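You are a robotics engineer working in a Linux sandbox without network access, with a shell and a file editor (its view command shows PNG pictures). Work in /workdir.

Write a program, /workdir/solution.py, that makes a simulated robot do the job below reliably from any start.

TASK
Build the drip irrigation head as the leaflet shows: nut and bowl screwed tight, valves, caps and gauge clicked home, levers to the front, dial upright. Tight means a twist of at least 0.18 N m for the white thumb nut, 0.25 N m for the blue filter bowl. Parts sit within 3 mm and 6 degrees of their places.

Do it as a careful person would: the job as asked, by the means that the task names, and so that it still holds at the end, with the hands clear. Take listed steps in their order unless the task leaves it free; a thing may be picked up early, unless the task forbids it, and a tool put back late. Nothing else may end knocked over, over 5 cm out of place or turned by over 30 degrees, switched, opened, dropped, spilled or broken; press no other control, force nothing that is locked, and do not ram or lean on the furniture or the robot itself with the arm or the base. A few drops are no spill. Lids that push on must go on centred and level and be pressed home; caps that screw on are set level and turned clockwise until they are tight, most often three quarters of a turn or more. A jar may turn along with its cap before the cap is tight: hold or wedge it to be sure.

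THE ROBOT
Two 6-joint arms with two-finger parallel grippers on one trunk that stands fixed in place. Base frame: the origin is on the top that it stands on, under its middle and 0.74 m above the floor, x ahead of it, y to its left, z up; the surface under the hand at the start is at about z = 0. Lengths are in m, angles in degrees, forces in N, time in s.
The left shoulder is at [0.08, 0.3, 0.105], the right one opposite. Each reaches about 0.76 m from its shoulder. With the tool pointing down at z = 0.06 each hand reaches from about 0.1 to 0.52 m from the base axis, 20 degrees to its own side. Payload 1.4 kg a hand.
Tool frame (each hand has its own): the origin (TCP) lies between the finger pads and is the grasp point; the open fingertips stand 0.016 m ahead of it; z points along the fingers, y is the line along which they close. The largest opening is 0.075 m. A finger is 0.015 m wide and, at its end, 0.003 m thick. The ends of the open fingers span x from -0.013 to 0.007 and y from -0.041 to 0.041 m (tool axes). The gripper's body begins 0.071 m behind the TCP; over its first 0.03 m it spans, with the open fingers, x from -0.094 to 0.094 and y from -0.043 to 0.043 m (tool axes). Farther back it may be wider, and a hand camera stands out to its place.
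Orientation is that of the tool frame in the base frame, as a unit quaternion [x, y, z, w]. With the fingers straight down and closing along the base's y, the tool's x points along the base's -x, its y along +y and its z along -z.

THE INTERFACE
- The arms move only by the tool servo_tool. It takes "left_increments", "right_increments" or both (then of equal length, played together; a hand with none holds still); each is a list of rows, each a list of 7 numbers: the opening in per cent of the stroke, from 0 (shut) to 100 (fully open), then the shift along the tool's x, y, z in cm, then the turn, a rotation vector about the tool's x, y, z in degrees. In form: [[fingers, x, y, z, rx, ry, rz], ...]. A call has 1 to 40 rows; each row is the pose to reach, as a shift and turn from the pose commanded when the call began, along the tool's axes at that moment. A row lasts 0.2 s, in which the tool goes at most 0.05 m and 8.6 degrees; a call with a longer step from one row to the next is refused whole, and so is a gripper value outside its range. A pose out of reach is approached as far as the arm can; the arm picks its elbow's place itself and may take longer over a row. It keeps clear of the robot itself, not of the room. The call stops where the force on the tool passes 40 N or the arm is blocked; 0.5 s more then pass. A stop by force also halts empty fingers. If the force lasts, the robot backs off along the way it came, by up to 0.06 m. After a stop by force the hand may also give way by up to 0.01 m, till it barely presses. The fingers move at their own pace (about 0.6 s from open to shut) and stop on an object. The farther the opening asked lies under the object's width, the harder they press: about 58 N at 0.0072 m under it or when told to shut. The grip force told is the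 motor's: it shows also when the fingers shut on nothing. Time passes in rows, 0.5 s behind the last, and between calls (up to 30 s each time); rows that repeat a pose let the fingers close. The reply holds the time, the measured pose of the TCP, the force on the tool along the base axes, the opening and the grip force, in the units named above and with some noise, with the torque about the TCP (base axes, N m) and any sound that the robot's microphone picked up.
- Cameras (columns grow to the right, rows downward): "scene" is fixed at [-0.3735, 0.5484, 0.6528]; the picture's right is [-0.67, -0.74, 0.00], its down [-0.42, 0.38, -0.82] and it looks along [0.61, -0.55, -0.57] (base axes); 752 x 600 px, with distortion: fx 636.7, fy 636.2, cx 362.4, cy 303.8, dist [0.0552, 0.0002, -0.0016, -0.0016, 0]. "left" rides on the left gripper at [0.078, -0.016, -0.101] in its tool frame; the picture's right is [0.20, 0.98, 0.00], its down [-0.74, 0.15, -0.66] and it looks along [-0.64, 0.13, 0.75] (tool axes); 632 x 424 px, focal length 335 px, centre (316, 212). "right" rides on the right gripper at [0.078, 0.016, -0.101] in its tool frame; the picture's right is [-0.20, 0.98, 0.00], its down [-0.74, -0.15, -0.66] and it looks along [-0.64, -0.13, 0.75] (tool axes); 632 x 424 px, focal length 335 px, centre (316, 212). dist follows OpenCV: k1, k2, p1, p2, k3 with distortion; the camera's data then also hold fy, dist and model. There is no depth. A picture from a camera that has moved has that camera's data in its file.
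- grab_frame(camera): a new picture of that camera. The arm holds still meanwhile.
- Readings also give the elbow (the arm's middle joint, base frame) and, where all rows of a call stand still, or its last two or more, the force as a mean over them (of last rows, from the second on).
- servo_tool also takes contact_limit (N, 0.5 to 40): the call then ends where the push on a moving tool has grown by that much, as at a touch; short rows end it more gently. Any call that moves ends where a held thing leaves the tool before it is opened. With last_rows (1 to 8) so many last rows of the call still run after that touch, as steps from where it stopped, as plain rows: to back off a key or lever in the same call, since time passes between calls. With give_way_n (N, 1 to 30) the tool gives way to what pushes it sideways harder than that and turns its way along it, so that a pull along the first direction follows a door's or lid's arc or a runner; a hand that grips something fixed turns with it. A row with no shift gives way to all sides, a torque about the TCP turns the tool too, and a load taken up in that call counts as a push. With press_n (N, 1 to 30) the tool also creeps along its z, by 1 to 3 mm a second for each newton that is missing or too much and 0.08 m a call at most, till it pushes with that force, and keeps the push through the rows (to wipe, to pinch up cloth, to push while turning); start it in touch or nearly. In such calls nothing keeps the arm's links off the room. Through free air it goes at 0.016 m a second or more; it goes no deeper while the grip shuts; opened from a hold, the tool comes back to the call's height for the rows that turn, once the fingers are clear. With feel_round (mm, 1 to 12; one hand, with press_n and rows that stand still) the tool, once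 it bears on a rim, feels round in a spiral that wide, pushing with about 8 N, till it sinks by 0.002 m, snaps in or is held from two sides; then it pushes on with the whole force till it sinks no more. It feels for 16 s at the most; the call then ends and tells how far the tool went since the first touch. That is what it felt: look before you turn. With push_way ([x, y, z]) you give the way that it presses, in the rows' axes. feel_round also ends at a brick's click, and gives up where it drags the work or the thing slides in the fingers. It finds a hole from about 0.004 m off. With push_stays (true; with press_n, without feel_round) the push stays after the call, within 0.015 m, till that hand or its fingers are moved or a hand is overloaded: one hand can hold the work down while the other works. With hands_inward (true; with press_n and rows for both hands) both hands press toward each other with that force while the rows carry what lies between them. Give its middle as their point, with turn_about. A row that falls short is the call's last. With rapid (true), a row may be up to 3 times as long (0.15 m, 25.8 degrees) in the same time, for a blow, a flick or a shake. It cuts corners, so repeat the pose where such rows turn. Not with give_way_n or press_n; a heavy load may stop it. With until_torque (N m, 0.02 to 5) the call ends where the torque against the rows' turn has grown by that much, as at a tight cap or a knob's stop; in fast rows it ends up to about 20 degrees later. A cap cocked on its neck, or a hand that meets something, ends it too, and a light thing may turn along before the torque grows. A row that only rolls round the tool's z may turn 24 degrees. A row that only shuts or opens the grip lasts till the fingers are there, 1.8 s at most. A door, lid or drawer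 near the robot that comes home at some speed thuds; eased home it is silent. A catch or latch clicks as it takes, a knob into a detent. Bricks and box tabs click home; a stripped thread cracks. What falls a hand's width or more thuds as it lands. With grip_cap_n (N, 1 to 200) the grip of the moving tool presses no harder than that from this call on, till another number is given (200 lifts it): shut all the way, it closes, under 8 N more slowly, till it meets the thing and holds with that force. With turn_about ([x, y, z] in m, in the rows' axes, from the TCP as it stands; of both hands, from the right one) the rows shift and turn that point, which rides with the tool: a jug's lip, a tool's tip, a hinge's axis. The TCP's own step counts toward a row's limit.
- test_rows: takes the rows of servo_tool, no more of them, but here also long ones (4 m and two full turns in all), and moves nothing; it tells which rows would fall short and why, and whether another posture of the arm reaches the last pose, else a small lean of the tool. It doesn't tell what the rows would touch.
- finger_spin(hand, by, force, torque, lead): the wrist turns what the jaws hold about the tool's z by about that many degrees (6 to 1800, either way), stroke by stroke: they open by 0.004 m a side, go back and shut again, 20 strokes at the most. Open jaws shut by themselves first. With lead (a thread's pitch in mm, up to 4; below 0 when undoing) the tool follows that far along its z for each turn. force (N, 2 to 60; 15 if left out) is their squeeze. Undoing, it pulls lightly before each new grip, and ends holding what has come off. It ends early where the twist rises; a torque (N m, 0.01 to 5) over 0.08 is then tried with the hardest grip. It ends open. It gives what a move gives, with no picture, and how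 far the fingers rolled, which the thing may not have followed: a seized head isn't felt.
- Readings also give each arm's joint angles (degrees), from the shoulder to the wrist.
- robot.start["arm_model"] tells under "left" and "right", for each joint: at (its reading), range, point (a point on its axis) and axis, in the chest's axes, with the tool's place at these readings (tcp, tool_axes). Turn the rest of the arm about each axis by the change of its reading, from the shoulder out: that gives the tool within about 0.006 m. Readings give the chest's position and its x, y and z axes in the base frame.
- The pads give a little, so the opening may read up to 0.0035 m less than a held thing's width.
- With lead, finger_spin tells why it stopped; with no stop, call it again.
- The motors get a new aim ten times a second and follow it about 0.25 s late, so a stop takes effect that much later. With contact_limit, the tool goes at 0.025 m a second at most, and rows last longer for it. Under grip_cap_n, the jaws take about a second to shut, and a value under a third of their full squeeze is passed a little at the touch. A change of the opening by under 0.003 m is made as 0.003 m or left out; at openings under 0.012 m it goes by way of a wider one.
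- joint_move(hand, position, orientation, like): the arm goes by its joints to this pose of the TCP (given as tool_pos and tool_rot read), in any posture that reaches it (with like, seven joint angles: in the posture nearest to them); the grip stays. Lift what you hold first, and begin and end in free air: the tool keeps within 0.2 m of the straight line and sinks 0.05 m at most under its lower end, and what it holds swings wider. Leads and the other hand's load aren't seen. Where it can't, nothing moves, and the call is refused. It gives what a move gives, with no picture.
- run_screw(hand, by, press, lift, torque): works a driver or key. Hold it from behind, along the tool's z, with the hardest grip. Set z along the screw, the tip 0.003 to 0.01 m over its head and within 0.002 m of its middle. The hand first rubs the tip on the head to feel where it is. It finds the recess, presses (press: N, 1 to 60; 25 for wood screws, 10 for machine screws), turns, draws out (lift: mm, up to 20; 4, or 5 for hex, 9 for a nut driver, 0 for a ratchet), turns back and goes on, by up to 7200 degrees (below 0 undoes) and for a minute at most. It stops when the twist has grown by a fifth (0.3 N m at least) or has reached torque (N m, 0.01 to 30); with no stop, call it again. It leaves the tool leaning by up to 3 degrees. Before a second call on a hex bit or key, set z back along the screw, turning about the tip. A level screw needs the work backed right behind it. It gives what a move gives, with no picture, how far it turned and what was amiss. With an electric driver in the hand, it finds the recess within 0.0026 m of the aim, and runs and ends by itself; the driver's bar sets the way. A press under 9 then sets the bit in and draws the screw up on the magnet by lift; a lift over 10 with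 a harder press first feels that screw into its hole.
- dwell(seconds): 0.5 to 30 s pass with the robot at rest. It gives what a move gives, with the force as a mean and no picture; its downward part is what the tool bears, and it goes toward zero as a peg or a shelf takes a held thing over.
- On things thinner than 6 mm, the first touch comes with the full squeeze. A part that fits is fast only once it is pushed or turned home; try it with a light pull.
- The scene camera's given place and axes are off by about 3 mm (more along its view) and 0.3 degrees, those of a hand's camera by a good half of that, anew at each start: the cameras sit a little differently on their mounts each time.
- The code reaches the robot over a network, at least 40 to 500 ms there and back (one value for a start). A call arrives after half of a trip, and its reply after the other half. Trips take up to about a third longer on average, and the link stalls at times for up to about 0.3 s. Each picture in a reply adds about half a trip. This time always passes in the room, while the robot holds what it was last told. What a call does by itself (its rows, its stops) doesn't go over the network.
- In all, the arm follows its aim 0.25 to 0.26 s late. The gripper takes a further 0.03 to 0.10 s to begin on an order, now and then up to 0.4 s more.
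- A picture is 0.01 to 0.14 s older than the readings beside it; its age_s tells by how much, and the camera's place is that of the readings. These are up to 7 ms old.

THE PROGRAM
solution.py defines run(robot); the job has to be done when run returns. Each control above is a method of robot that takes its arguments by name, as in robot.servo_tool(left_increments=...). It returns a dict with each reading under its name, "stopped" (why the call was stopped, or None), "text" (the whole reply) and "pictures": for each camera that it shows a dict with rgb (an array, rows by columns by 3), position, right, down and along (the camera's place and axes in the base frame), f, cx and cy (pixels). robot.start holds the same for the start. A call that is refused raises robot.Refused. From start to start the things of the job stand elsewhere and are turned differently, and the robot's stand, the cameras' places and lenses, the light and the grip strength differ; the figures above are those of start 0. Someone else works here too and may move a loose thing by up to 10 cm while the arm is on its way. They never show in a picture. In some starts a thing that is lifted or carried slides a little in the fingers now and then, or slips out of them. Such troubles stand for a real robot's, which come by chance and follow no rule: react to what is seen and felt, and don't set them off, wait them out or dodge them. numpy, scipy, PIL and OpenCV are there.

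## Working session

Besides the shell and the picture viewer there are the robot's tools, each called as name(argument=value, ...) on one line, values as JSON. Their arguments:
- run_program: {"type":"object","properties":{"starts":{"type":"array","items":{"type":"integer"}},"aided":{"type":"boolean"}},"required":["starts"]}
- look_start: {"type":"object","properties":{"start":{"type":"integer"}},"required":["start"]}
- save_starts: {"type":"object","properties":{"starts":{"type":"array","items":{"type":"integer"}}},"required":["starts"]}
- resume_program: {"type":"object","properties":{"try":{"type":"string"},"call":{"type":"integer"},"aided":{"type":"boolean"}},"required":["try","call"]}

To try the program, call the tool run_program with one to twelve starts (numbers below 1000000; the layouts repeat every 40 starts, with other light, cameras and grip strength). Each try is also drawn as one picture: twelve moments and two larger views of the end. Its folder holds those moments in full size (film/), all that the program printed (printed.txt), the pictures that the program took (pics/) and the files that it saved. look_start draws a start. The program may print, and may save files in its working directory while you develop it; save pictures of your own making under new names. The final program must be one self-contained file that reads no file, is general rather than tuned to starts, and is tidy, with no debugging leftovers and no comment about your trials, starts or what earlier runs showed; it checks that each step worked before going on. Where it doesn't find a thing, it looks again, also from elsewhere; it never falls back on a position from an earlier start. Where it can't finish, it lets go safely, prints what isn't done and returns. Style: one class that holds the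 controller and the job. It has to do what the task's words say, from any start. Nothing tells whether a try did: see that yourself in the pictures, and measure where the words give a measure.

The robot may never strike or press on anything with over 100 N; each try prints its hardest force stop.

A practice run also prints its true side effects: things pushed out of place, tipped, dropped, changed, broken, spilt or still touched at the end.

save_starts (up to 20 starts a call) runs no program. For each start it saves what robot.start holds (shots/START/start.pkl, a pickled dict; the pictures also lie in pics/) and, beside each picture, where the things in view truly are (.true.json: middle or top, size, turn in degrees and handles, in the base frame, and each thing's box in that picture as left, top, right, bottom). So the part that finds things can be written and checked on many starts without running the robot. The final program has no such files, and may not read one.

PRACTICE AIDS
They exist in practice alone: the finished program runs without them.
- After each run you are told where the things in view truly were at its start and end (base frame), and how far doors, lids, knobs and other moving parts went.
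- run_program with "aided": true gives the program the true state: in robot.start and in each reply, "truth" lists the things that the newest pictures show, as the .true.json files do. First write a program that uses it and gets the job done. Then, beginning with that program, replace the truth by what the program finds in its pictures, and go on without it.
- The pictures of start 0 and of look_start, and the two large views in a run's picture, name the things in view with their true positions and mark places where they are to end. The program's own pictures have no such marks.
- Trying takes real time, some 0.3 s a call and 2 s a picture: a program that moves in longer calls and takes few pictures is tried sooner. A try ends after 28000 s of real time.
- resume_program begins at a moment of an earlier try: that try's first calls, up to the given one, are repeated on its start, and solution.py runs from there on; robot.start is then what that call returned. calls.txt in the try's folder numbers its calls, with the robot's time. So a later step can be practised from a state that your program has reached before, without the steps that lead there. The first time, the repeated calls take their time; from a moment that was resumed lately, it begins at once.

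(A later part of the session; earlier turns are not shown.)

```bash
cd /workdir && sed -n 275,600p src/40_job.py
```

```text
        A joint at rest sticks and then jumps. With the elbow still, these jumps don't throw the tool aside.
        """
        q = q.copy()
        for _ in range(3):
            now = apply(self.tool_of(arm, q), point)
            q[[0, 1, 3]] += np.linalg.solve(jacobian(arm.base, q, now)[:3, [0, 1, 3]], place - now)
        return q

    def approach(self, arm, goal, point, height, within):
        """Brings the tool's point that high over its place at the goal, all joints taking a short run-up."""
        place = apply(goal, point) + height * Z
        q = self.with_elbow_still(arm, self.angles_for(arm, goal), point, place)
        before = self.angles_for(arm, shifted(self.tool_of(arm, q), 0.008 * Z))
        run_up = np.where(q >= before, 1, -1) * np.maximum(np.abs(q - before), RUN_UP)
        run_up[[0, 4, 5]] = np.where(np.abs(q - before) < RUN_UP / 2, RUN_UP, run_up)[[0, 4, 5]]
        path = self.line_to(arm, self.tool_of(arm, q - run_up), point)[:-1] + [q - run_up, q - 0.5 * run_up, q]
        if self.follow(arm, path, 0.5, hold=2)["stopped"]:
            raise Trouble("the %s hand ran into something" % arm.name)
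        self.trim(arm, point, place, within)

    def sink(self, arm, point, place, then=(), touching=True):
        """Lowers the tool's point to the place with the elbow still, and goes on through the postures then."""
        now = apply(self.tool_of(arm), point)
        path = [self.with_elbow_still(arm, arm.q, point, now + share * (place - now)) for share in (0.5, 1)]
        return self.follow(arm, path + list(then), 0.25, 2, touching)

    def trim(self, arm, point, place, within):
        """Moves the tool's point sideways over the place, by the two joints that run smoothly enough for that."""
        for _ in range(4):
            now = apply(self.tool_of(arm), point)
            self.robot.note("miss", miss=place - now)  # dev
            if length((place - now)[:2]) < within:
                return
            step = np.zeros(6)
            step[[0, 3]] = np.linalg.lstsq(jacobian(arm.base, arm.q, now)[:2, [0, 3]], (place - now)[:2], rcond=None)[0]
            step = np.clip(step, -1.2 * DEG, 1.2 * DEG)
            turned = (np.abs(step) > 0.06 * DEG) & (np.sign(step) != arm.way)
            arm.way = np.where(turned, np.sign(step), arm.way)
            lead = np.where(turned, 0.8 * np.where(step > 0, arm.lags[1], arm.lags[0]), arm.aim - arm.q)
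            self.drive(arm, [arm.q + step + lead], hold=2)
        self.robot.note("miss", miss=place - apply(self.tool_of(arm), point))  # dev

    def press(self, arm, rest, point, force):
        """Leads the joints beyond the aim rest by as much as pushes the tool's point down with that force."""
        lead = jacobian(arm.base, arm.q, apply(self.tool_of(arm), point))[:3].T @ (-force * Z) / STIFFNESS
        return self.drive(arm, [rest + lead], 0.25, hold=2)

    def relax(self, arm, hold=1):
        """Takes all push off the tool."""
        self.drive(arm, [arm.q], hold=hold)
        arm.way = np.zeros(6)

    def leaning(self, arm, tool, point):
        """Joint readings that bring the point where that pose has it, with the tool leaning if it has to."""
        pivot = apply(tool, point)
        axis = np.cross(unit((pivot - arm.base) * [1, 1, 0]), Z)
        q = self.angles_for(arm, np.array([motion(pivot, np.r_[0, 0, 0, lean * DEG * axis]) @ tool
                                           for lean in range(0, 40, 2)]))
        return q[np.argmax(np.minimum(room_in_joints(q * [0, 1, 1, 1, 0, 0]), 1.5 * DEG))]

    def guard_room_at(self, arm, tools):
        return guard_room(arm, self.other(arm), self.angles_for(arm, tools), arm.opening)

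    def lifted(self, arm, tool, shift):
        """The tool's pose after that shift, and as far aside as the robot's guard asks for and the bench allows."""
        aside = np.vstack([0 * Z] + [far * length(shift) * heading(SPINS[::2]) for far in (0.15, 0.3, 0.5, 0.75)])
        tools = shifted(tool, shift + aside)
        if self.guard_room_at(arm, tools[:1])[0] > GUARD_ROOM:
            return tools[0]
        rooms = self.rooms(arm, self.angles_for(arm, tools), self.obstacles(arm, parked=True), arm.opening)
        free = rooms[:, :-1].min(1)
        merits = np.minimum(rooms[:, -1], GUARD_ROOM) + 2 * np.minimum(free, min(free[0], 0.005)) - 0.2 * length(aside)
        return tools[merits.argmax()]

    def drawn_back(self, arm, tool):
        """The tool's pose a hand's width up and back, from where its camera sees the place that it was at."""
        return self.lifted(arm, tool, 0.02 * Z + 0.038 * unit(Z - tool[:3, 2]))

    def set_fingers(self, arm, opening, rows=2, **options):
        arm.opening = float(np.clip(opening, 0, STROKE))
        return self.drive(arm, [arm.aim], hold=rows - 1, **options)

    def resume_control(self, arm):
        """Makes the aim of an arm that was stopped known again, if the robot can take its posture by the joints."""
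        if not arm.astray:
            return
        goal = np.clip(arm.q, LOWEST, HIGHEST)
        tool = forward(arm.base, goal)[0]
        with suppress(Trouble):
            self.order("joint_move", hand=arm.name, position=tool[:3, 3].tolist(),
                       orientation=Rotation.from_matrix(tool[:3, :3]).as_quat().tolist())
            arm.aim, arm.way, arm.astray = goal, np.zeros(6), False

    # ------------------------------------------------------------ looking

    def aim_view(self, arm, view, camera):
        view.pose = camera
        view.screens = hand_screens(camera @ inverse(nudged(arm.mount, arm.errors[30:])), arm.gap)

    def look(self, arm):
        """A picture by the hand's camera, whose place is found from the fixtures that it shows."""
        reply = self.robot.grab_frame(camera=arm.name)
        self.truth = reply.get("truth")  # dev
        view = make_view(reply["pictures"][arm.name])
        arm.q = backward(arm.base, view.pose @ inverse(arm.mount))
        guess = self.tool_of(arm) @ nudged(arm.mount, arm.errors[30:])
        pivot = guess[:3, 3] + 0.15 * guess[:3, 2]
        slopes = camera_model(arm, arm.q, arm.play, pivot)[1]
        doubt = 2 * (slopes @ arm.doubt @ slopes.T + UNEXPLAINED)
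        self.aim_view(arm, view, guess)
        shape = placed(self.fixed_solids(), pose(-pivot))
        other = self.other(arm)
        view.robot = joined(self.frame(), self.arm_solids(arm, arm.q)[:1], self.arm_solids(other, other.q))
        others = joined(self.loose_solids(), view.robot, self.leaflet)
        if arm.load is not None:
            others = joined(others, placed(arm.load.kind.shape, self.tool_of(arm) @ arm.load.grasp))
        reach = 2.5 * view.f * (np.sqrt(np.trace(doubt[3:, 3:])) + np.sqrt(np.trace(doubt[:3, :3])) / 0.25) / 2
        reach = int(np.clip(reach, 6, 66))
        fits = []
        for roll in (0, -3.5, 3.5) if reach > 30 else (0,):
            start = pose(pivot, turn(roll * DEG * guess[:3, 2]))
            fit = fit_model(view, shape, start, doubt, others, reach, (10, 6, 4, 2.5, 2) if reach > 12 else (4, 2.5, 2))
            fits.append((fit, start))
        fit, start = max(fits, key=lambda pair: pair[0].score)
        view.anchored = fit.score > 0.42 and fit.count > 60 and fit.surprise < 6
        if view.anchored:
            pull = -(fit.information + np.linalg.inv(doubt)) @ fit.drift
            arm.sightings.append((arm.q, arm.play, pivot, pose(pivot) @ inverse(start) @ guess, fit.information, pull))
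            calibrate(arm)
            self.aim_view(arm, view, self.tool_of(arm) @ nudged(arm.mount, arm.errors[30:]))
        if not view.anchored or fit.surprise > 3.5: print("    look", arm.name, "score %.2f n %d reach %d surprise %.1f" % (fit.score, fit.count, reach, fit.surprise), "moved", (twist_between(pose(pivot), view.pose @ inverse(guess) @ pose(pivot)) / np.r_[[MM] * 3, [DEG] * 3]).round(1))  # dev
        self.robot.note("look", robot=view.robot, leaflet=self.leaflet, arm=arm.name, camera=view.pose, q=arm.q, play=arm.play, gap=arm.gap, bench=self.bench, tool=self.tool_of(arm), score=fit.score, anchored=view.anchored, sighting=arm.sightings[-1] if view.anchored else None, load=None if arm.load is None else (arm.load.kind.name, arm.load.grasp), parts=[(p.kind.name, p.pose, p.fitted) for p in self.parts])  # dev
        return view

    def surroundings(self, view, but=None):
        """All that the view may show beside that part."""
        return joined(self.fixed_solids(), self.loose_solids(but), view.robot, self.leaflet)

    def viewpoints(self, arm, points):
        """Postures high over the bench, and which of the points the camera sees well from each."""
        q = self.random.uniform(np.array([-115, -35, 45, 35, -35, -110]) * DEG,
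                                np.array([115, 45, 125, 86, 35, 110]) * DEG, (12000, 6))
        tools = forward(arm.base, q)[0]
        cameras = tools @ arm.mount
        keep = (tools[:, 2, 3] > 0.2) & (cameras[:, 2, 3] < 0.42) & (cameras[:, 2, 2] < -0.45)
        keep &= (arm.side * tools[:, 1, 3] > -0.05) & (np.abs(tools[:, 1, 3] - self.bench[1, 3]) < 0.7)
        q, cameras = q[keep], cameras[keep]
        keep = self.rooms(arm, q, self.obstacles(arm, parked=True), STROKE).min(1) > 0.03
        q, cameras = q[keep], cameras[keep]
        local = apply(inverse(cameras), points)
        view = arm.first_view
        seen = sample(view.window, project(view, apply(view.pose, local))) > 0
        return q, seen & (length(local) < 0.48) & (cameras[:, None, 2, 3] > 0.58 * length(local))

    def visit(self, arm, q):
        """Looks from that posture, with open fingers and the other arm out of the way."""
        self.take_over(arm)
        self.travel(arm, q, STROKE)
        return self.look(arm)

    def look_at(self, arm, point):
        """Looks at the point from close by and aslant."""
        ways = about(2, SPINS)[:, None] @ about(1, np.arange(180, 155 if point[2] < 0.07 else 125, -10) * DEG)
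        q = self.angles_for(arm, (pose(point, ways) @ pose([0.04, 0, -0.12])).reshape(-1, 4, 4))
        cramped = (room_in_joints(q) < 3 * DEG) | (self.rooms(arm, q, self.obstacles(arm), STROKE).min(1) < 0.008)
        return self.visit(arm, q[np.argmin(length(q - arm.q) + 9 * cramped + self.random.uniform(0, 0.5, len(q)))])

    def take_over(self, arm):
        """Leaves the bench to this arm."""
        self.busy, other = arm, self.other(arm)
        if np.abs(other.q - parked_posture(other)).max() > 5 * DEG:
            self.travel(other, parked_posture(other))

    # ------------------------------------------------------------ getting its bearings

    def scene_view(self, reply):
        view = make_view(reply["pictures"]["scene"])
        view.robot = joined(self.frame(), *[self.arm_solids(arm, arm.q) for arm in self.arms])
        return view

    def find_bench(self):
        """Finds the manifold, with the rack and the ring's stand, and the leaflet in the scene camera's pictures."""
        views = [self.scene_view(self.robot.start)]
        for arm in self.arms:
            self.follow(arm, [raised(arm.q, 15 * DEG)])
        seeds = [pose([0.26, y, 0]) for y in np.arange(-0.35, 0.36, 0.14)]
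        doubt = spread([0.01, 0.01, 0.002], [0.3 * DEG, 0.3 * DEG, 2 * DEG])
        for swing in (55, 5, 95, 30):
            for arm in self.arms:
                self.travel(arm, parked_posture(arm, swing * DEG))
            views.append(self.scene_view(self.robot.grab_frame(camera="scene")))
            fits = [search_bench(view, FIXTURES, seeds, (0.12, 0.08), view.robot, doubt) for view in views[-2:]]
            fit = max(fits, key=lambda fit: fit.score * min(fit.count, 300))
            bench = pose(fit.pose[:3, 3] * [1, 1, 0], about(2, turn_vector(fit.pose[:3, :3])[2]))
            place, sure = find_leaflet(views, [hidden_by(view, view.robot) for view in views], fit.pose)
            print("bench %.2f %d leaflet %.2f" % (fit.score, fit.count, sure), place[:2, 3], turn_vector(place[:3, :3])[2] / DEG)  # dev
            if fit.score > 0.5 and fit.count > 150:
                self.bench, self.leaflet = bench, placed(LEAFLET, bench @ inverse(fit.pose) @ place)
                if sure > 0.15:
                    break
        if self.bench is None:
            raise Trouble("the manifold was not found")
        self.robot.note("bench", bench=self.bench, leaflet=bench @ inverse(fit.pose) @ place, sure=sure)  # dev

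    def find_errors(self, arm):
        """Looks at the fixtures from postures that lie far apart, which shows the arm's errors."""
        self.take_over(arm)
        marks = apply(self.bench, np.vstack([lattice([0], np.arange(-0.2, 0.31, 0.04), [0.03]), RACK_HOLES]))
        q, seen = self.viewpoints(arm, marks)
        apart = np.full(len(q), 1.3)
        for attempt in range(12):
            if len(arm.sightings) == 4:
                return
            if attempt in (4, 8) and len(arm.sightings) < 2:
                arm.errors, arm.doubt, arm.sightings, arm.local = 0 * arm.errors, spread(ERROR_SPREAD), [], None
            best = np.argmax(np.minimum(seen.sum(1), 9) / 9 + 0.5 * apart - 0.1 * length(q - arm.q))
            apart = np.minimum(apart, length(q - q[best]))
            self.visit(arm, q[best])
        if len(arm.sightings) < 2:
            raise Trouble("the %s hand's camera does not make out the manifold" % arm.name)

    # ------------------------------------------------------------ finding the parts

    def search(self, found, near=None, looks=24):
        """Looks over the bench from ever new places, at first near the point given, until found() holds."""
        if found():
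            return True
        spans = [np.arange(low, high, 0.025) for low, high in BENCH_TOP.T]
        points = apply(self.bench, lattice(*spans, [0.015]))
        points = points[distance_to(joined(self.leaflet, self.frame()), points) > 0.01]
        middle, span = (self.bench[:3, 3], 0.45) if near is None else (near, 0.12)
        worth = np.exp(-(length(points - middle) / span) ** 2) + 0.01
        options = [(arm, *self.viewpoints(arm, points)) for arm in self.arms]
        for _ in range(looks):
            merits = [seen @ worth / (3 + length(q - arm.q) + 2 * (arm is not self.busy)) for arm, q, seen in options]
            side = int(merits[1].max(initial=0) > merits[0].max(initial=0))
            (arm, q, seen), best = options[side], merits[side].argmax()
            view = self.visit(arm, q[best])
            self.take_stock(view)
            worth[seen[best]] *= np.where(in_sight(view, points[seen[best]], joined(view.robot, self.fixed_solids())),
                                          0.03, 0.5)
            seen[best] = False
            if found():
                return True
        return False

    def stations(self, kind):
        """Poses off the bare bench at which a part of that kind may stand, and those that such parts were seen at."""
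        stands = [*RING_ON_STAND, *RING_ON_NECK] if kind is RING else pose(RACK_HOLES) if kind.racked else []
        places = [place for place in self.places_used if place.kind is kind]
        caught = [p for place in places for rim in place.rims if kind is self.fallen
                  for p in pose(np.r_[place.pose[:2, 3], rim - 0.003]) @ COCKED]
        return ([self.bench @ stand for stand in stands] + [part.pose for part in self.loose_parts(kind)]
                + [place.pose for place in places] + caught)

    def note_part(self, view, part, fit):
        """Takes over what the fit says of a part; a turn that the view doesn't show stays as it was."""
        same = part.kind is fit.kind and angle_between(part.pose[:3, 2], fit.pose[:3, 2]) < 15 * DEG
        turned = read_turn(view, fit.kind, fit.pose)
        part.turn_known = turned is not None or same and part.turn_known
        part.pose = turned if turned is not None else turned_like(fit.pose, part.pose) if same else fit.pose
        part.kind, part.quality = fit.kind, fit.quality

    def take_stock(self, view, near=None):
        """Brings the list of loose parts up to date with the view, all over or only round the point near."""
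        def wanted(point):
            return near is None or length((point - near)[:2]) < 0.11

        def overlap(one, other):
            return distance_to(placed(one.kind.shape, one.pose), apply(other.pose, other.kind.middle[None]))[0] < 0.004

        known, unknown = self.fixed_solids(), joined(view.robot, self.leaflet)
        weigh_colours(view, self.bench, known, unknown)
        others, expected = joined(known, unknown), []
        for part in self.loose_parts():
            shape = placed(part.kind.shape, part.pose)
            outline = silhouette(view, shape, joined(others, self.loose_solids(but=part)))
            if outline.share > 0.45 and outline.whole > 0.65 and wanted(part.pose[:3, 3]):
                expected.append((part, bare_share(view, outline)))
            elif outline.whole > 0:
                mark_explained(view, shape)
        kinds = [kind for kind in KINDS if any(seat.kind is kind and not seat.done for seat in self.seats)]
        confirmed = []
        for fit in find_parts(view, kinds, self.stations, others, wanted, self.fallen):
            part = next((part for part in self.loose_parts() if overlap(part, fit) or overlap(fit, part)), None)
            if part is None:
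                part = SimpleNamespace(kind=None, pose=fit.pose, fitted=False, quality=0.0, turn_known=False)
                self.parts.append(part)
            if fit.quality * (1 if part.kind is fit.kind else 0.75) > part.quality:
                self.note_part(view, part, fit)
            confirmed.append(part)
        for part, bare in expected:
            if any(part is other for other in confirmed):
                continue
            fit = judge(view, part.kind, part.pose, joined(others, self.loose_solids(but=part)))
            if fit.score > 0.55 and fit.cover > 0.1:
                if fit.quality > part.quality:
                    self.note_part(view, part, fit)
            elif length(part.pose[:3, 3] - view.pose[:3, 3]) < 0.55:
                part.quality *= 0.6
                if bare > 0.6 or part.quality < 0.3:
                    self.forget(part)

    def knows(self, part):
        return any(part is other for other in self.parts)

    def forget(self, part):
        self.parts = [other for other in self.parts if other is not part]
        self.last_seen = part.pose[:3, 3] * [1, 1, 0]

    def all_found(self):
        """Whether a part has been seen well for each seat that is still empty."""
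        return all(sum(part.quality > 0.9 for part in self.loose_parts(kind))
                   >= sum(seat.kind is kind and not seat.done for seat in self.seats) for kind in KINDS)
```

```bash
cd /workdir && sed -n 1,245p src/60_do.py
```

```text
    # ------------------------------------------------------------ taking hold and letting go

    def choose_part(self, seat):
        """The part that is on its way to the seat already, or else the one that is easiest to get there.

        One that has gone missing is looked for first, on the seat too if it was lost there.
        """
        def candidates():
            return [part for part in self.loose_parts(seat.kind) if part.quality > 0.9]

        missing, seat.part = seat.part, None
        if self.knows(missing) and missing.kind is seat.kind:
            return missing
        if missing is not None and self.last_seen is not None:
            if length((self.last_seen - seat.pose[:3, 3])[:2]) < 0.06:
                self.take_stock(self.look_at(self.busy, apply(seat.loose.pose, seat.kind.middle)))
            self.search(self.all_found, self.last_seen, 4)
        if not self.search(candidates, self.last_seen):
            raise Trouble("no %s is to be seen" % seat.kind.name)
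        return min(candidates(), key=lambda part: (not self.on_seat(part, seat), self.plan(part, seat).cost))

    def bears_out(self, view, part):
        """Whether the view shows the part well at the place that it is thought to be."""
        kind, part.quality = part.kind, min(part.quality, 1.0)
        self.take_stock(view, part.pose[:3, 3])
        if part.kind is not kind or not self.knows(part):
            self.forget(part)
            raise Trouble("the %s is not where it was seen" % kind.name)
        return part.quality > 1.0

    def reach_for(self, part, seat):
        """Brings a hand over the part for a close look, and returns the plan that holds after it.

        A part that this look doesn't show well is looked at from above as well.
        """
        plan, asked, seen_from_above = self.plan(part, seat), False, False
        for _ in range(5):
            if not np.isfinite(plan.cost):
                self.forget(part)
                raise Trouble("the %s cannot be gripped where it lies" % seat.kind.name)
            arm, tool = plan.arm, part.pose @ plan.grasp
            self.take_over(arm)
            self.trying = tool
            self.travel(arm, self.leaning(arm, self.drawn_back(arm, tool), PADS), opening_for(part.kind, plan.grasp))
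            if not self.bears_out(self.look(arm), part) and not seen_from_above:
                seen_from_above = self.bears_out(self.look_at(arm, apply(part.pose, part.kind.middle)), part)
                if not seen_from_above:
                    self.forget(part)
                    raise Trouble("the %s does not show clearly" % seat.kind.name)
                plan = self.plan(part, seat)
                continue
            print("  seen %s q %.1f turn_known %s" % (part.kind.name, part.quality, part.turn_known), self.versus(part.kind, part.pose))  # dev
            if part.kind.turns and part.pose[2, 2] > 0.9 and not (part.turn_known or asked):
                self.search(lambda: part.turn_known, part.pose[:3, 3], 4)
                asked = True
            plan = self.plan(part, seat, settled=True)
            change = twist_between(self.drawn_back(arm, part.pose @ plan.grasp), self.tool_of(arm))
            print("  plan %s %.1f lean %.0f change" % (plan.arm.name, plan.cost, angle_between((part.pose @ plan.grasp)[:3, 2], -Z) / DEG), change / UNITS)  # dev
            in_place = length(change[:3]) < 0.02 and length(change[3:]) < 40 * DEG
            if np.isfinite(plan.cost) and plan.arm is arm and in_place:
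                return plan
        raise Trouble("the %s does not stay in view" % seat.kind.name)

    def come_down(self, arm, tool, place, clearance, deeper):
        """Brings the pads to the place from straight above."""
        self.approach(arm, tool, PADS, clearance, 1.0 * MM)
        free = arm.push
        for _ in range(3):
            self.sink(arm, PADS, place - deeper * Z, touching=False)
            height = apply(self.tool_of(arm), PADS)[2] - place[2]
            if height < 0.002 or arm.push > free + 6:
                break
        print("  at grasp", twist_between(tool, self.tool_of(arm)) / UNITS, arm.push - free)  # dev
        if height > 0.004:
            raise Trouble("the fingers stand on something")
        self.trim(arm, PADS, place, 1.5 * MM)

    def slip_in(self, arm, tool):
        """Brings the fingers to that pose along their own line, going on wherever the robot's guard stops them."""
        for back, within in ((0.024, 0.003), (0, 0.002)):
            goal = tool @ pose(-back * Z)
            for _ in range(3):
                with suppress(Trouble):
                    self.glide(arm, goal, pace=0.25, touching=True)
                miss = np.abs(apply(inverse(goal) @ self.tool_of(arm), PADS) - PADS)
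                print("  slip in", back, twist_between(goal, self.tool_of(arm)) / UNITS, miss / MM, arm.force, self.guard_room_at(arm, goal[None]) / MM)  # dev
                if miss[1] < within and miss.max() < 2 * within:
                    break
        if miss.max() > 0.005:
            raise Trouble("the fingers do not get round the part")

    def pick_up(self, part, plan):
        """Grips the part as planned and lifts it."""
        arm, kind, tool = plan.arm, part.kind, part.pose @ plan.grasp
        arm.opening, self.trying = opening_for(kind, plan.grasp), tool
        place, slanted = apply(tool, PADS), abs(tool[2, 1]) > SLANT
        if kind is RING:
            place -= 0.004 * Z * (not self.on_stand(part))
            self.come_down(arm, tool, place, 0.01, 0.002)
        elif slanted or self.guard_room_at(arm, shifted(tool, np.outer([0, 0.02], Z))).min() < GUARD_ROOM + 0.004:
            self.slip_in(arm, tool @ pose(-0.003 * slanted * Z))
        else:
            self.come_down(arm, tool, place, 0.018, 0)
        self.squeeze(arm, span_of(kind, plan.grasp), kind.squeeze, kind.name)
        tool = self.tool_of(arm)
        if kind is RING and part.pose[2, 2] > 0.99:
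            tool = shifted(tool, (place - apply(tool, PADS))[2] * Z)
        self.forget(part)
        part.grasp = part.gripped = centred(kind, inverse(tool) @ part.pose)
        part.gap, part.plan, part.troubles, arm.load = arm.gap, plan, 0, part
        self.glide(arm, self.lifted(arm, tool, plan.rise * Z))
        if abs(arm.gap - part.gap) > 0.003:
            self.glide(arm, tool, touching=True)
            self.let_go(arm, part.pose)
            raise Trouble("the %s slid through the fingers" % kind.name)
        if kind.lever:
            self.check_load(arm, lever_shows=True)

    def squeeze(self, arm, span, force, name):
        self.set_fingers(arm, 0, rows=5, grip_cap_n=force)
        if not max(span - 0.005, span / 3) < arm.gap < span + 0.003:
            raise Trouble("the fingers did not close on the %s (gap %.0f mm)" % (name, arm.gap / MM))

    def check_load(self, arm, lever_shows=False):
        """Looks how the load sits in the fingers: as it was gripped, unless it has clearly slid.

        A valve's turn is read only where its lever shows, which it doesn't before the socket of its colour.
        """
        view, load = self.look(arm), arm.load
        tool, others = self.tool_of(arm), self.surroundings(view)
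        loosened = arm.gap < load.gap - 0.004 and load.kind is not RING

        def fitted(pitch, shift, swing, search, sunk=0, spin=0):
            guess = tool @ motion(PADS, np.r_[0, 0, 0, pitch * DEG * Y]) @ load.gripped
            guess = guess @ pose(-sunk * MM * Z, about(2, spin * DEG))
            doubt = spread_at(spread([shift * MM, 0.5 * MM, shift * MM], np.array([0.5, swing, 0.5]) * DEG),
                              tool @ pose(PADS), guess[:3, 3])
            doubt[3:, 3:] += np.outer(guess[:3, 2], guess[:3, 2]) * (4 * DEG * lever_shows) ** 2
            return fit_model(view, in_shadow(load.kind.shape), guess, doubt, others, search)

        fit = best_fit(fitted(0, 0.8, 1.2, 0, spin=spin) for spin in ((0, -7, 7) if lever_shows else (0,)))
        slid = fitted(0, 4, 2, 28)
        score = max(fit.score, slid.score)
        if score < 0.5:
            far = [fitted(pitch, 4, 5, 20) for pitch in (-10, 10, -22, 22)]
            far += [fitted(0, 4, 2, 20, sunk) for sunk in (14, 24) if load.kind.height > 0.06]
            far += [fitted(pitch, 4, 8, 24, spin=spin) for pitch in (-36, 36, -54, 54, -72, 72) if score < 0.3
                    for spin in ((0, -40, 40) if load.kind.lever else (0,))]
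            swung = max(far, key=lambda fit: fit.score * (fit.count > 25))
            slid = swung if swung.score > score + 0.15 else slid
        print("  load %.2f %.1f" % (fit.score, fit.surprise), twist_between(load.gripped, inverse(tool) @ fit.pose) / UNITS, "slid %.2f" % slid.score, twist_between(load.gripped, inverse(tool) @ slid.pose) / UNITS, self.versus(load.kind, fit.pose))  # dev
        pixels = project(view, np.array([apply(one.pose, load.kind.middle) for one in (fit, slid)]))
        if slid.score > max(fit.score + (0.1 if length(pixels[1] - pixels[0]) > 4 else 0.3), 0.35):
            fit, load.gripped = slid, inverse(tool) @ slid.pose
        if fit.score > 0.3:
            turned = read_turn(view, load.kind, fit.pose)
            if turned is not None and load.kind is HEAD and load.turn_known and turned[:3, 0] @ fit.pose[:3, 0] > 0.97:
                turned = turned_like(turned, fit.pose, 0.5)
            load.grasp = inverse(tool) @ (fit.pose if turned is None else turned)
            load.turn_known |= turned is not None
            load.gripped = turned_like(load.gripped, load.grasp)
        if loosened:
            load.gap, load.troubles = arm.gap, load.troubles + 1
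            raise Trouble("the %s has slid and hangs by its end" % load.kind.name)

    def let_go(self, arm, target):
        """Leaves the load at the target, and draws the hand back to where it has it in view."""
        self.relax(arm)
        part, arm.load = arm.load, None
        part.pose, part.quality = target, 1.0
        self.parts.append(part)
        opening = 0.013 if part.kind is RING else opening_for(part.kind, inverse(part.grasp)) - 0.002
        self.set_fingers(arm, opening, rows=3)
        self.draw_back(arm)

    def draw_back(self, arm):
        tool = self.tool_of(arm)
        above = self.lifted(arm, tool, 0.02 * Z)
        path = self.line_to(arm, above, PADS) + self.line_to(arm, self.drawn_back(arm, tool), PADS, above)
        self.follow(arm, path, 0.4, 2, touching=True)

    # ------------------------------------------------------------ bringing a part to a place

    def holding_at(self, arm, target, height=None):
        """The tool's pose with the load at the target, or with its foot at that height over it."""
        return shifted(target, 0 if height is None else (height - target[2, 3]) * Z) @ inverse(arm.load.grasp)

    def foot_of(self, arm):
        return (self.tool_of(arm) @ arm.load.grasp)[:3, 3]

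    def carry(self, arm):
        """Carries the load over the best place for it, and returns the place and the pose to rest at."""
        place, target = self.choose_place(arm, False)
        for _ in range(3):
            self.trying = self.holding_at(arm, target)
            self.places_used += [place] * all(place is not used for used in self.places_used)
            height = 0.158 if place.final and place.kind is RING else target[2, 3] + place.rise + 0.006
            self.travel(arm, self.leaning(arm, self.holding_at(arm, target, height), arm.load.grasp[:3, 3]))
            self.check_load(arm)
            before, (place, target) = target, self.choose_place(arm, True)
            turned = angle_between(self.trying[:3, 0], self.holding_at(arm, target)[:3, 0])
            if length(target[:3, 3] - before[:3, 3]) < 0.002 and turned < 20 * DEG:
                return place, target
        raise Trouble("the %s does not sit still in the fingers" % arm.load.kind.name)

    def pass_rim(self, arm, target, rim, bottom, narrow):
        """Lowers the load's foot past a rim; where it stands on the rim, it lifts it and tries round about."""
        entry, depth = max(rim - 0.004, bottom), max(rim - 0.014, bottom - 0.002 * narrow)
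        for offset in SEEK:
            aim = shifted(target, offset)
            self.approach(arm, self.holding_at(arm, aim, entry), arm.load.grasp[:3, 3], rim + 0.004 - entry,
                          (0.6 if narrow else 1.5) * MM)
            if narrow or offset.any():
                self.check_load(arm)
                self.trim(arm, arm.load.grasp[:3, 3], aim[:3, 3], 0.4 * MM)
            foot, goal = arm.load.grasp[:3, 3], self.holding_at(arm, aim, entry)
            print("  over rim %.0f" % (rim / MM), twist_between(target, self.tool_of(arm) @ arm.load.grasp) / UNITS)  # dev
            free, flex = arm.push, FLEX * min(1, angle_between(goal[:3, 2], -Z) / (25 * DEG)) ** 2
            self.sink(arm, foot, apply(goal, foot), self.line_to(arm, self.holding_at(arm, aim, depth), foot, goal))
            rest = arm.aim
            for force in (0, 3, 8) if narrow else (0, 3):
                if force:
                    self.press(arm, rest, foot, force)
                print("  sunk", force, twist_between(target, self.tool_of(arm) @ arm.load.grasp) / UNITS, arm.push - free, self.versus(arm.load.kind, target))  # dev
                height = self.foot_of(arm)[2] + flex * max(arm.push - free, 0)
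                if self.snaps or height < max(rim - 0.0035, (rim + bottom) / 2):
                    return
            self.glide(arm, self.holding_at(arm, aim, rim + 0.007), foot, touching=True)
        raise Trouble("the %s does not go in" % arm.load.kind.name)

    def set_down(self, arm, place, target):
        """Lowers the load until it rests at the target."""
        height = target[2, 3]
        for rim, following in zip(place.rims, place.rims[1:] + [None]):
            self.pass_rim(arm, target, rim, height if following is None else following + 0.005, following is None)
        if place.pushed:
            return self.push_home(arm)
        foot = arm.load.grasp[:3, 3]
        if not place.rims:
            self.approach(arm, self.holding_at(arm, target), foot, 0.008, 1.5 * MM)
            self.sink(arm, foot, target[:3, 3] - 0.003 * Z)
        for press in (0.002, 0.006, 0.012):
            print("  down", twist_between(target, self.tool_of(arm) @ arm.load.grasp) / UNITS, arm.push, self.versus(arm.load.kind, target))  # dev
            if self.foot_of(arm)[2] < height + (0.0015 if place.rims else 0.0028):
```

```bash
cd /workdir && cat src/50_plan.py && cat /tmp/ed.py && cat dev/e17.py dev/e13.py dev/drops.py
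```

```text
    # ------------------------------------------------------------ choosing grasps and places

    def make_seats(self):
        """The parts' seats in the leaflet's order.

        Heights are those of a part's foot: where it is to end, where it rests before it is fastened, and where
        it passes the rims on its way down.
        """
        def add(kind, y, home, loose, rims, fastening=None, thread=None):
            def place(final):
                return make_place(kind, self.bench @ pose([0, y * MM, loose * MM]), np.array(rims) * MM, final,
                                  pushed=final and fastening == "push")

            self.seats.append(SimpleNamespace(kind=kind, pose=self.bench @ pose([0, y * MM, home * MM]), done=False,
                                              part=None, loose=place(False), final=place(True), thread=thread))

        add(RING, FILTER_Y, 50, 68, [])
        for number in range(4):
            add(PACK, FILTER_Y, 72 + 14 * number, 72 + 14 * number, [138, 125])
        add(NUT, FILTER_Y, 128, 135, [138], "screw", SimpleNamespace(pitch=1.2 * MM, grip=9 * MM, twist=0.18))
        add(BOWL, FILTER_Y, 56, 65, [143, 128, 72], "screw", SimpleNamespace(pitch=3 * MM, grip=57 * MM, twist=0.25))
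        add(GAUGE, GAUGE_Y, 44, 46, [58], "push")
        add(CAP, FILTER_Y, 155, 158, [167], "push")
        for colour, y in SOCKET_Y.items():
            add(VALVES[colour], y, 44, 46, [58], "push")
        for y in SOCKET_Y.values():
            add(HEAD, y, 100, 102, [112], "push")

    def free_spots(self, part, reach=0.0):
        """Clear spots on the bench that suit the one arm, the other, or both."""
        spans = [np.arange(low + 0.12, high - 0.1, 0.025) for low, high in BENCH_TOP.T]
        points = apply(self.bench, lattice(*spans, [0]))
        solids = joined(self.fixed_solids(), self.loose_solids(but=part), self.leaflet, self.frame())
        room = np.minimum(distance_to(solids, points + 0.012 * Z, 0.1),
                          distance_to(solids, points + 0.1 * Z, 0.12) - 0.015)
        strain = np.array([(length((points - arm.base)[:, :2]) - 0.29) ** 2 for arm in self.arms])
        spots = []
        for weights in ((1, 0), (0, 1), (1, 1)) * 2:
            best = np.argmin(weights @ strain - 0.6 * room)
            if room[best] > 0.02 + max(part.kind.width / 2, reach):
                spots.append(points[best])
            room = np.where(length(points - points[best]) < 0.08, 0, room)
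        return spots

    def spare_places(self, part, lying, drop=0.0):
        """Places to put the part down at, upright or not, to be gripped anew; it is let go that high over them."""
        kind = part.kind
        if kind is RING:
            return [] if lying else [make_place(kind, self.bench @ pose(RING_STAND + 0.002 * Z), drop=drop)]
        if lying:
            rests = {round(rest[2, 2], 1): rest for rest in kind.rests[::-1] if rest[2, 2] < 0.6}
            return [make_place(kind, pose(spot, about(2, yaw)) @ rest, drop=drop) for rest in rests.values()
                    for spot in self.free_spots(part, 0.55 * kind.height)
                    for yaw in SPINS[::2 if rest[2, 2] > -0.9 else len(SPINS)]]
        stands = apply(self.bench, RACK_HOLES if kind.racked else RACK_TOPS)
        room = distance_to(self.loose_solids(but=part), stands + 0.01 * Z)
        if kind.racked:
            return [make_place(kind, pose(hole), [0.022], drop=drop) for hole in stands[room > 0.012]]
        stands = stands[room > kind.width / 2 + 0.004] if kind is not BOWL else []
        return [make_place(kind, pose(spot), drop=drop) for spot in (*self.free_spots(part), *stands)]

    def grasp_costs(self, arm, part, place, grasps, slant=SLANT):
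        """What speaks against holding the part at that place, and just above it, by each of the grasps.

        Fingers that close on a steeper slant than usual stay a little higher, off the bench. A ring that leans is
        best taken on its high side.
        """
        kind, tools = part.kind, (place.pose @ grasps).reshape(-1, 4, 4)
        costs = np.full(len(tools), np.inf)
        lean = np.arccos(-tools[:, 2, 2].clip(-1, 1))
        chosen = np.nonzero((lean < (26 if place.pushed else 61) * DEG) & (np.abs(tools[:, 2, 1]) < slant))[0]
        tools = shifted(tools, np.outer(np.abs(tools[:, 2, 1]) > SLANT, 0.004 * Z))
        stages = np.array([tools[chosen], shifted(tools[chosen], place.rise * Z)])
        near = room_in_joints(backward(arm.base, stages)).min(0) > -6 * DEG
        chosen, stages = chosen[near], stages[:, near]
        if len(chosen):
            solids = self.obstacles(arm, but=part, parked=True)
            if kind is RING:
                solids = solids[length((solids["centre"] - place.pose[:3, 3])[:, :2]) > 0.01]
            q = self.angles_for(arm, stages)
            spare = room_in_joints(q).min(0)
            rooms = self.rooms(arm, q, solids, min(kind.width + 0.012, STROKE), floor=-0.001)
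            rooms = rooms.reshape(q.shape[:2] + (-1,)).min(0)
            rooms[:, FINGERTIP_BALLS:] -= 0.002
            cost = 2 * np.maximum(1 - spare / (7 * DEG), 0) ** 2 + 0.3 * (np.maximum(1 - rooms / 0.012, 0) ** 2).sum(1)
            cost += 10 * np.maximum(1 - rooms[:, -1] / GUARD_ROOM, 0) ** 2
            cost += (lean[chosen] / ((14 if place.pushed else 40) * DEG)) ** 2
            if kind is RING and place.pose[2, 2] < 0.99:
                cost += 4 - 4 * (stages[0, :, :2, 3] - place.pose[:2, 3]) @ unit(-place.pose[:2, 2]) / 0.026
            else:
                cost += (tools[chosen, 2, 1] / 0.15) ** 2
            cost += 0.15 * (q[0, :, 5] / (90 * DEG)) ** 2 + (length(stages[0, :, :2, 3] - arm.base[:2]) / 0.45) ** 4
            for failed in self.failed:
                away = twist_between(failed, stages[0])
                cost += 3 * np.exp(-(length(away[:, :3]) / 0.025) ** 2 - (length(away[:, 3:]) / (20 * DEG)) ** 2)
            if kind is RING and place.final:
                outward = unit((place.pose[:3, 3] - arm.base) * [1, 1, 0])
                cost += 1 + (stages[0, :, :3, 3] - place.pose[:3, 3]) @ outward / 0.026
            lack = np.max([-3 * rooms[:, :FINGERTIP_BALLS].min(1) / MM, -rooms.min(1) / MM, 6 * (1 - spare / DEG)], 0)
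            lack = np.maximum(lack, 0)
            costs[chosen] = np.where(lack < 4.5, cost + 3 * np.minimum(lack, 1) + 3 * lack, np.inf)
        return costs.reshape(grasps.shape[:-2])

    def on_stand(self, ring):
        """Whether the ring lies level on its stand, where alone it can be gripped as the way over the spindle needs."""
        return length(ring.pose[:3, 3] - apply(self.bench, RING_STAND)) < 0.007 and ring.pose[2, 2] > 0.99

    @staticmethod
    def on_seat(part, seat):
        """Whether the part has come to rest over the seat, be it properly or caught on a rim."""
        return length((part.pose - seat.pose)[:2, 3]) < 0.015 and part.pose[2, 3] > seat.pose[2, 3] - 0.005

    def turn_away(self, arm, tools, settled):
        """What it costs to bring the hand round to those poses; more so once it has had its look."""
        turned = length(twist_between(self.tool_of(arm), tools.reshape(-1, 4, 4))[:, 3:]).reshape(tools.shape[:-2])
        if arm is not self.busy:
            return 0 * turned + (3 if settled else 0.8)
        return np.minimum(turned / (30 * DEG), 3) if settled else 0.1 * turned

    def plan(self, part, seat, settled=False):
        """The arm and the grasp with which the part's cheapest way to its seat begins.

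        Each of the places that it may pass through gets the cost from there on, for each turn of the part.
        """
        kind = part.kind
        grasps, own = self.grasps[kind.name]
        here = make_place(kind, part.pose, seat.loose.rims if self.on_seat(part, seat) else ())
        slant = 0.51 if kind is RING or abs(part.pose[2, 2]) < 0.6 else SLANT
        first = np.array([self.grasp_costs(arm, part, here, grasps, slant) + own
                          + self.turn_away(arm, part.pose @ grasps, settled) for arm in self.arms])
        places = [] if kind is RING and not self.on_stand(part) else [seat.final]
        tables, total, to_go = [], first + np.inf, None
        for enough, *spares in ((9,), (15, False), (24, True), (0, True, 0.006)) if np.isfinite(first.min()) else ():
            if spares:
                places = places + self.spare_places(part, *spares)
            tables += [[self.grasp_costs(arm, part, place, grasps) for arm in self.arms]
                       for place in places[len(tables):]]
            if not places:
                continue
            turned = np.stack([np.roll(tables, -spin, 2) for spin in range(len(SPINS))], 1)
            barred = np.array([place.barred for place in places])
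            final = np.array([[place.final] for place in places])
            to_go = barred + np.where(final, 0, 9 if kind is RING else np.inf)
            for _ in range(4):
                onward = (turned + to_go[..., None, None, None]).min((0, 1))
                again = barred + 4 + (turned + own + onward).min((2, 3, 4))
                to_go = np.where(final, to_go, np.minimum(to_go, again))
            if kind is GAUGE and not part.turn_known:
                onward = (turned + np.where(final, np.inf, to_go)[..., None, None, None]).min((0, 1))
            total = first + onward
            if total.min() < first.min() + enough:
                break
        side, spin, tilt = np.unravel_index(total.argmin(), total.shape)
        return SimpleNamespace(cost=total.min(), arm=self.arms[side], grasp=grasps[spin, tilt],
                               places=places, to_go=to_go, rise=max(here.rise, 0.03))

    def send_aside(self, part, drop=0.0):
        """Changes the plan for a held part: it is put down next, or let go that high, if need be where it lay."""
        places = self.spare_places(part, False, drop) + self.spare_places(part, True, drop)
        to_go = [place.barred + 3 * (abs(place.pose[2, 2]) < 0.9) + 3 * part.troubles * len(place.rims)
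                 for place in places]
        if lowest_point(placed(part.kind.shape, part.pose)) < 0.003:
            places.append(make_place(part.kind, part.pose, drop=drop))
            to_go.append(places[-1].barred + 12)
        part.plan = SimpleNamespace(places=places, to_go=np.array(to_go))

    def choose_place(self, arm, settled):
        """The best place for the load as it sits in the fingers, and the pose that it is to rest at."""
        load = arm.load
        grasps = pose(axes=about(2, SPINS)) @ inverse(load.grasp)
        for drop in (None, 0, 0.004, 0.008, 0.012):
            if drop is not None:
                self.send_aside(load, drop)
            places = load.plan.places
            costs = load.plan.to_go + [self.grasp_costs(arm, load, place, grasps)
                                       + self.turn_away(arm, place.pose @ grasps, settled) for place in places]
            if load.kind is GAUGE and not load.turn_known:
                costs[[place.final for place in places]] = np.inf
            if np.isfinite(costs).any():
                number, spin = np.unravel_index(costs.argmin(), costs.shape)
                return places[number], places[number].pose @ pose(axes=about(2, SPINS[spin]))
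        raise Trouble("the %s cannot be put anywhere as it is held" % load.kind.name)
import re
def sub(f,a,b,n=1):
    s=open(f).read(); assert s.count(a)==n,(f,a[:60],s.count(a)); open(f,'w').write(s.replace(a,b))
def between(f,a,b,new):
    s=open(f).read(); i=s.index(a); j=s.index(b,i); open(f,'w').write(s[:i]+new+s[j:])
M,V,F,P,A,J,L,D=['/workdir/src/%s.py'%n for n in '10_models 20_vision 25_find 26_parts 30_arm 40_job 50_plan 60_do'.split()]
def go(robot):
    import time; t0=time.process_time(); w0=time.time()
    A=Assembler(robot); n=start_no(robot)
    rng=np.random.default_rng(int(robot.start['pictures']['left']['rgb'].sum()))
    class Out(Exception): pass
    read,drive,pick=A.read,A.drive,A.pick_up
    S=SimpleNamespace(drops=0,calls=None)
    def capped(reply):
        if reply.get('t',0)>CAP_T: raise Out()
        return read(reply)
    def picking(part,plan):
        S.calls=int(rng.choice([0,0,1,1,1,1,1,2,3,4]))+0 if S.drops>0 else None
        return pick(part,plan)
    def dropping(arm,aims,pace=1.0,hold=1,**options):
        if S.calls is not None and arm.load is not None and not options:
            S.calls-=1
            if S.calls<0:
                S.calls=None; S.drops-=1; aims=list(aims); pts=np.array([arm.aim]+aims)
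                cum=np.r_[0,np.cumsum(np.abs(np.diff(pts,axis=0)).max(1))]+1e-9*np.arange(len(pts)); at=rng.uniform(0.1,1)*cum[-1]
                k=int(np.searchsorted(cum,at))-1; mid=pts[k]+(pts[k+1]-pts[k])*(at-cum[k])/(cum[k+1]-cum[k])
                drive(arm,aims[:k]+[mid],pace,0); load,arm.load=arm.load,None
                print('DROP',load.kind.name,'t %.0f'%clock(A),(apply(inverse(A.bench)@A.tool_of(arm)@load.grasp,0*Z)/MM).round(0))
                A.set_fingers(arm,arm.gap+0.012,rows=2); A.set_fingers(arm,0,rows=4); arm.load=load; aims=aims[k:]
        return drive(arm,aims,pace,hold,**options)
    A.read,A.drive,A.pick_up=capped,dropping,picking
    plain=n in PLAIN_RUN
    try:
        A.prepare(); print('prepared',clock(A),[p.kind.name for p in A.parts])
        todo=[(s,0) for s in A.seats] if plain else list(zip(A.seats[:7],(3,1,1,1,0,2,2))) if n%2==0 else list(zip([A.seats[7]]+A.seats[9:],(2,1,1,1,1,1,1,1,1)))
        for seat,S.drops in todo:
            print('==',seat.kind.name,'t %.0f cpu %.0f wall %.0f'%(clock(A),time.process_time()-t0,time.time()-w0))
            t1=clock(A)+120*S.drops; A.failed,A.places_used,A.last_seen,A.fallen=[],[],None,None
            def done():
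                if not plain and seat.thread and seat.part is not None and A.knows(seat.part) and length((seat.part.pose-seat.pose)[:2,3])<0.004:
                    seat.part.fitted=seat.done=True
                return seat.done or clock(A)-t1>(520 if seat.thread and plain else 300)
            if not A.persist(lambda:A.advance(seat),done,6+S.drops) or not seat.done:
                print('GAVE UP',seat.kind.name); S.calls=None; A.clear_away()
                if A.busy.load is not None: break
                seat.done=True
                if seat.kind.lever: todo[:]=[x for x in todo if not (x[0].kind is HEAD and abs(x[0].pose[1,3]-seat.pose[1,3])<0.01)]
            robot.save()
        print('== end t %.0f cpu %.0f wall %.0f'%(clock(A),time.process_time()-t0,time.time()-w0))
        A.clear_away()
    except Out: print('OUT OF TIME')
    except Exception:
        import traceback; print('CRASH',traceback.format_exc())
CAP_T=2200
PLAIN_RUN=()
def go(robot):
    import time; t0=time.process_time(); w0=time.time()
    A=Assembler(robot)
    class Out(Exception): pass
    read=A.read
    def capped(reply):
        if reply.get('t',0)>CAP_T: raise Out()
        return read(reply)
    A.read=capped
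    try:
        A.prepare(); print('prepared',clock(A),[p.kind.name for p in A.parts])
        for seat in A.seats:
            print('==',seat.kind.name,'t %.0f cpu %.0f wall %.0f'%(clock(A),time.process_time()-t0,time.time()-w0))
            t1=clock(A); A.failed,A.places_used,A.last_seen,A.fallen=[],[],None,None
            if not A.persist(lambda:A.advance(seat),lambda:seat.done or clock(A)-t1>(520 if seat.thread else 330),5) or not seat.done:
                print('GAVE UP',seat.kind.name); A.clear_away()
                if seat.kind in (NUT,BOWL) or A.busy.load is not None: break
                seat.done=True
            robot.save()
        print('== end t %.0f cpu %.0f wall %.0f'%(clock(A),time.process_time()-t0,time.time()-w0))
        A.clear_away()
    except Out: print('OUT OF TIME')
    except Exception:
        import traceback; print('CRASH',traceback.format_exc())
CAP_T=2400
"""drops.py RUN: per seat: drops, troubles, outcome"""
import sys,glob,re
for d in sorted(glob.glob('/workdir/runs/%s_start*'%sys.argv[1]),key=lambda d:int(d.split('start')[1])):
    print(d.split('_')[1]); name=None
    for l in open(d+'/dbg.txt').read().splitlines()+['== end t 0 cpu']:
        m=re.match(r'== (.*) t (\d+) cpu',l)
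        if m:
            if name and name!='end' and (len(sys.argv)>2 or any(not x.startswith('D') for x in tr)): print('   %s t%d +%d:'%(name,t0,int(m[2])-t0),'; '.join(tr))
            name,t0,tr=m[1],int(m[2]),[]
        elif l.startswith('DROP'): tr.append('D'+re.sub(r'\.|DROP \D*',' ',l).replace('  ',' ').replace('  ',' ').replace('[ ','[').replace(' ]',']'))
        elif l.startswith(('Trouble','GAVE','OUT','CRASH')) and not ('slipped' in l and tr and tr[-1][0]=='D'):
            x=re.sub(r'Trouble: |the |\b%s\b ?'%name,'',l).rstrip('.')[:44]
            if tr and tr[-1].rstrip('+')==x: tr[-1]+='+'
            else: tr.append(x)
```

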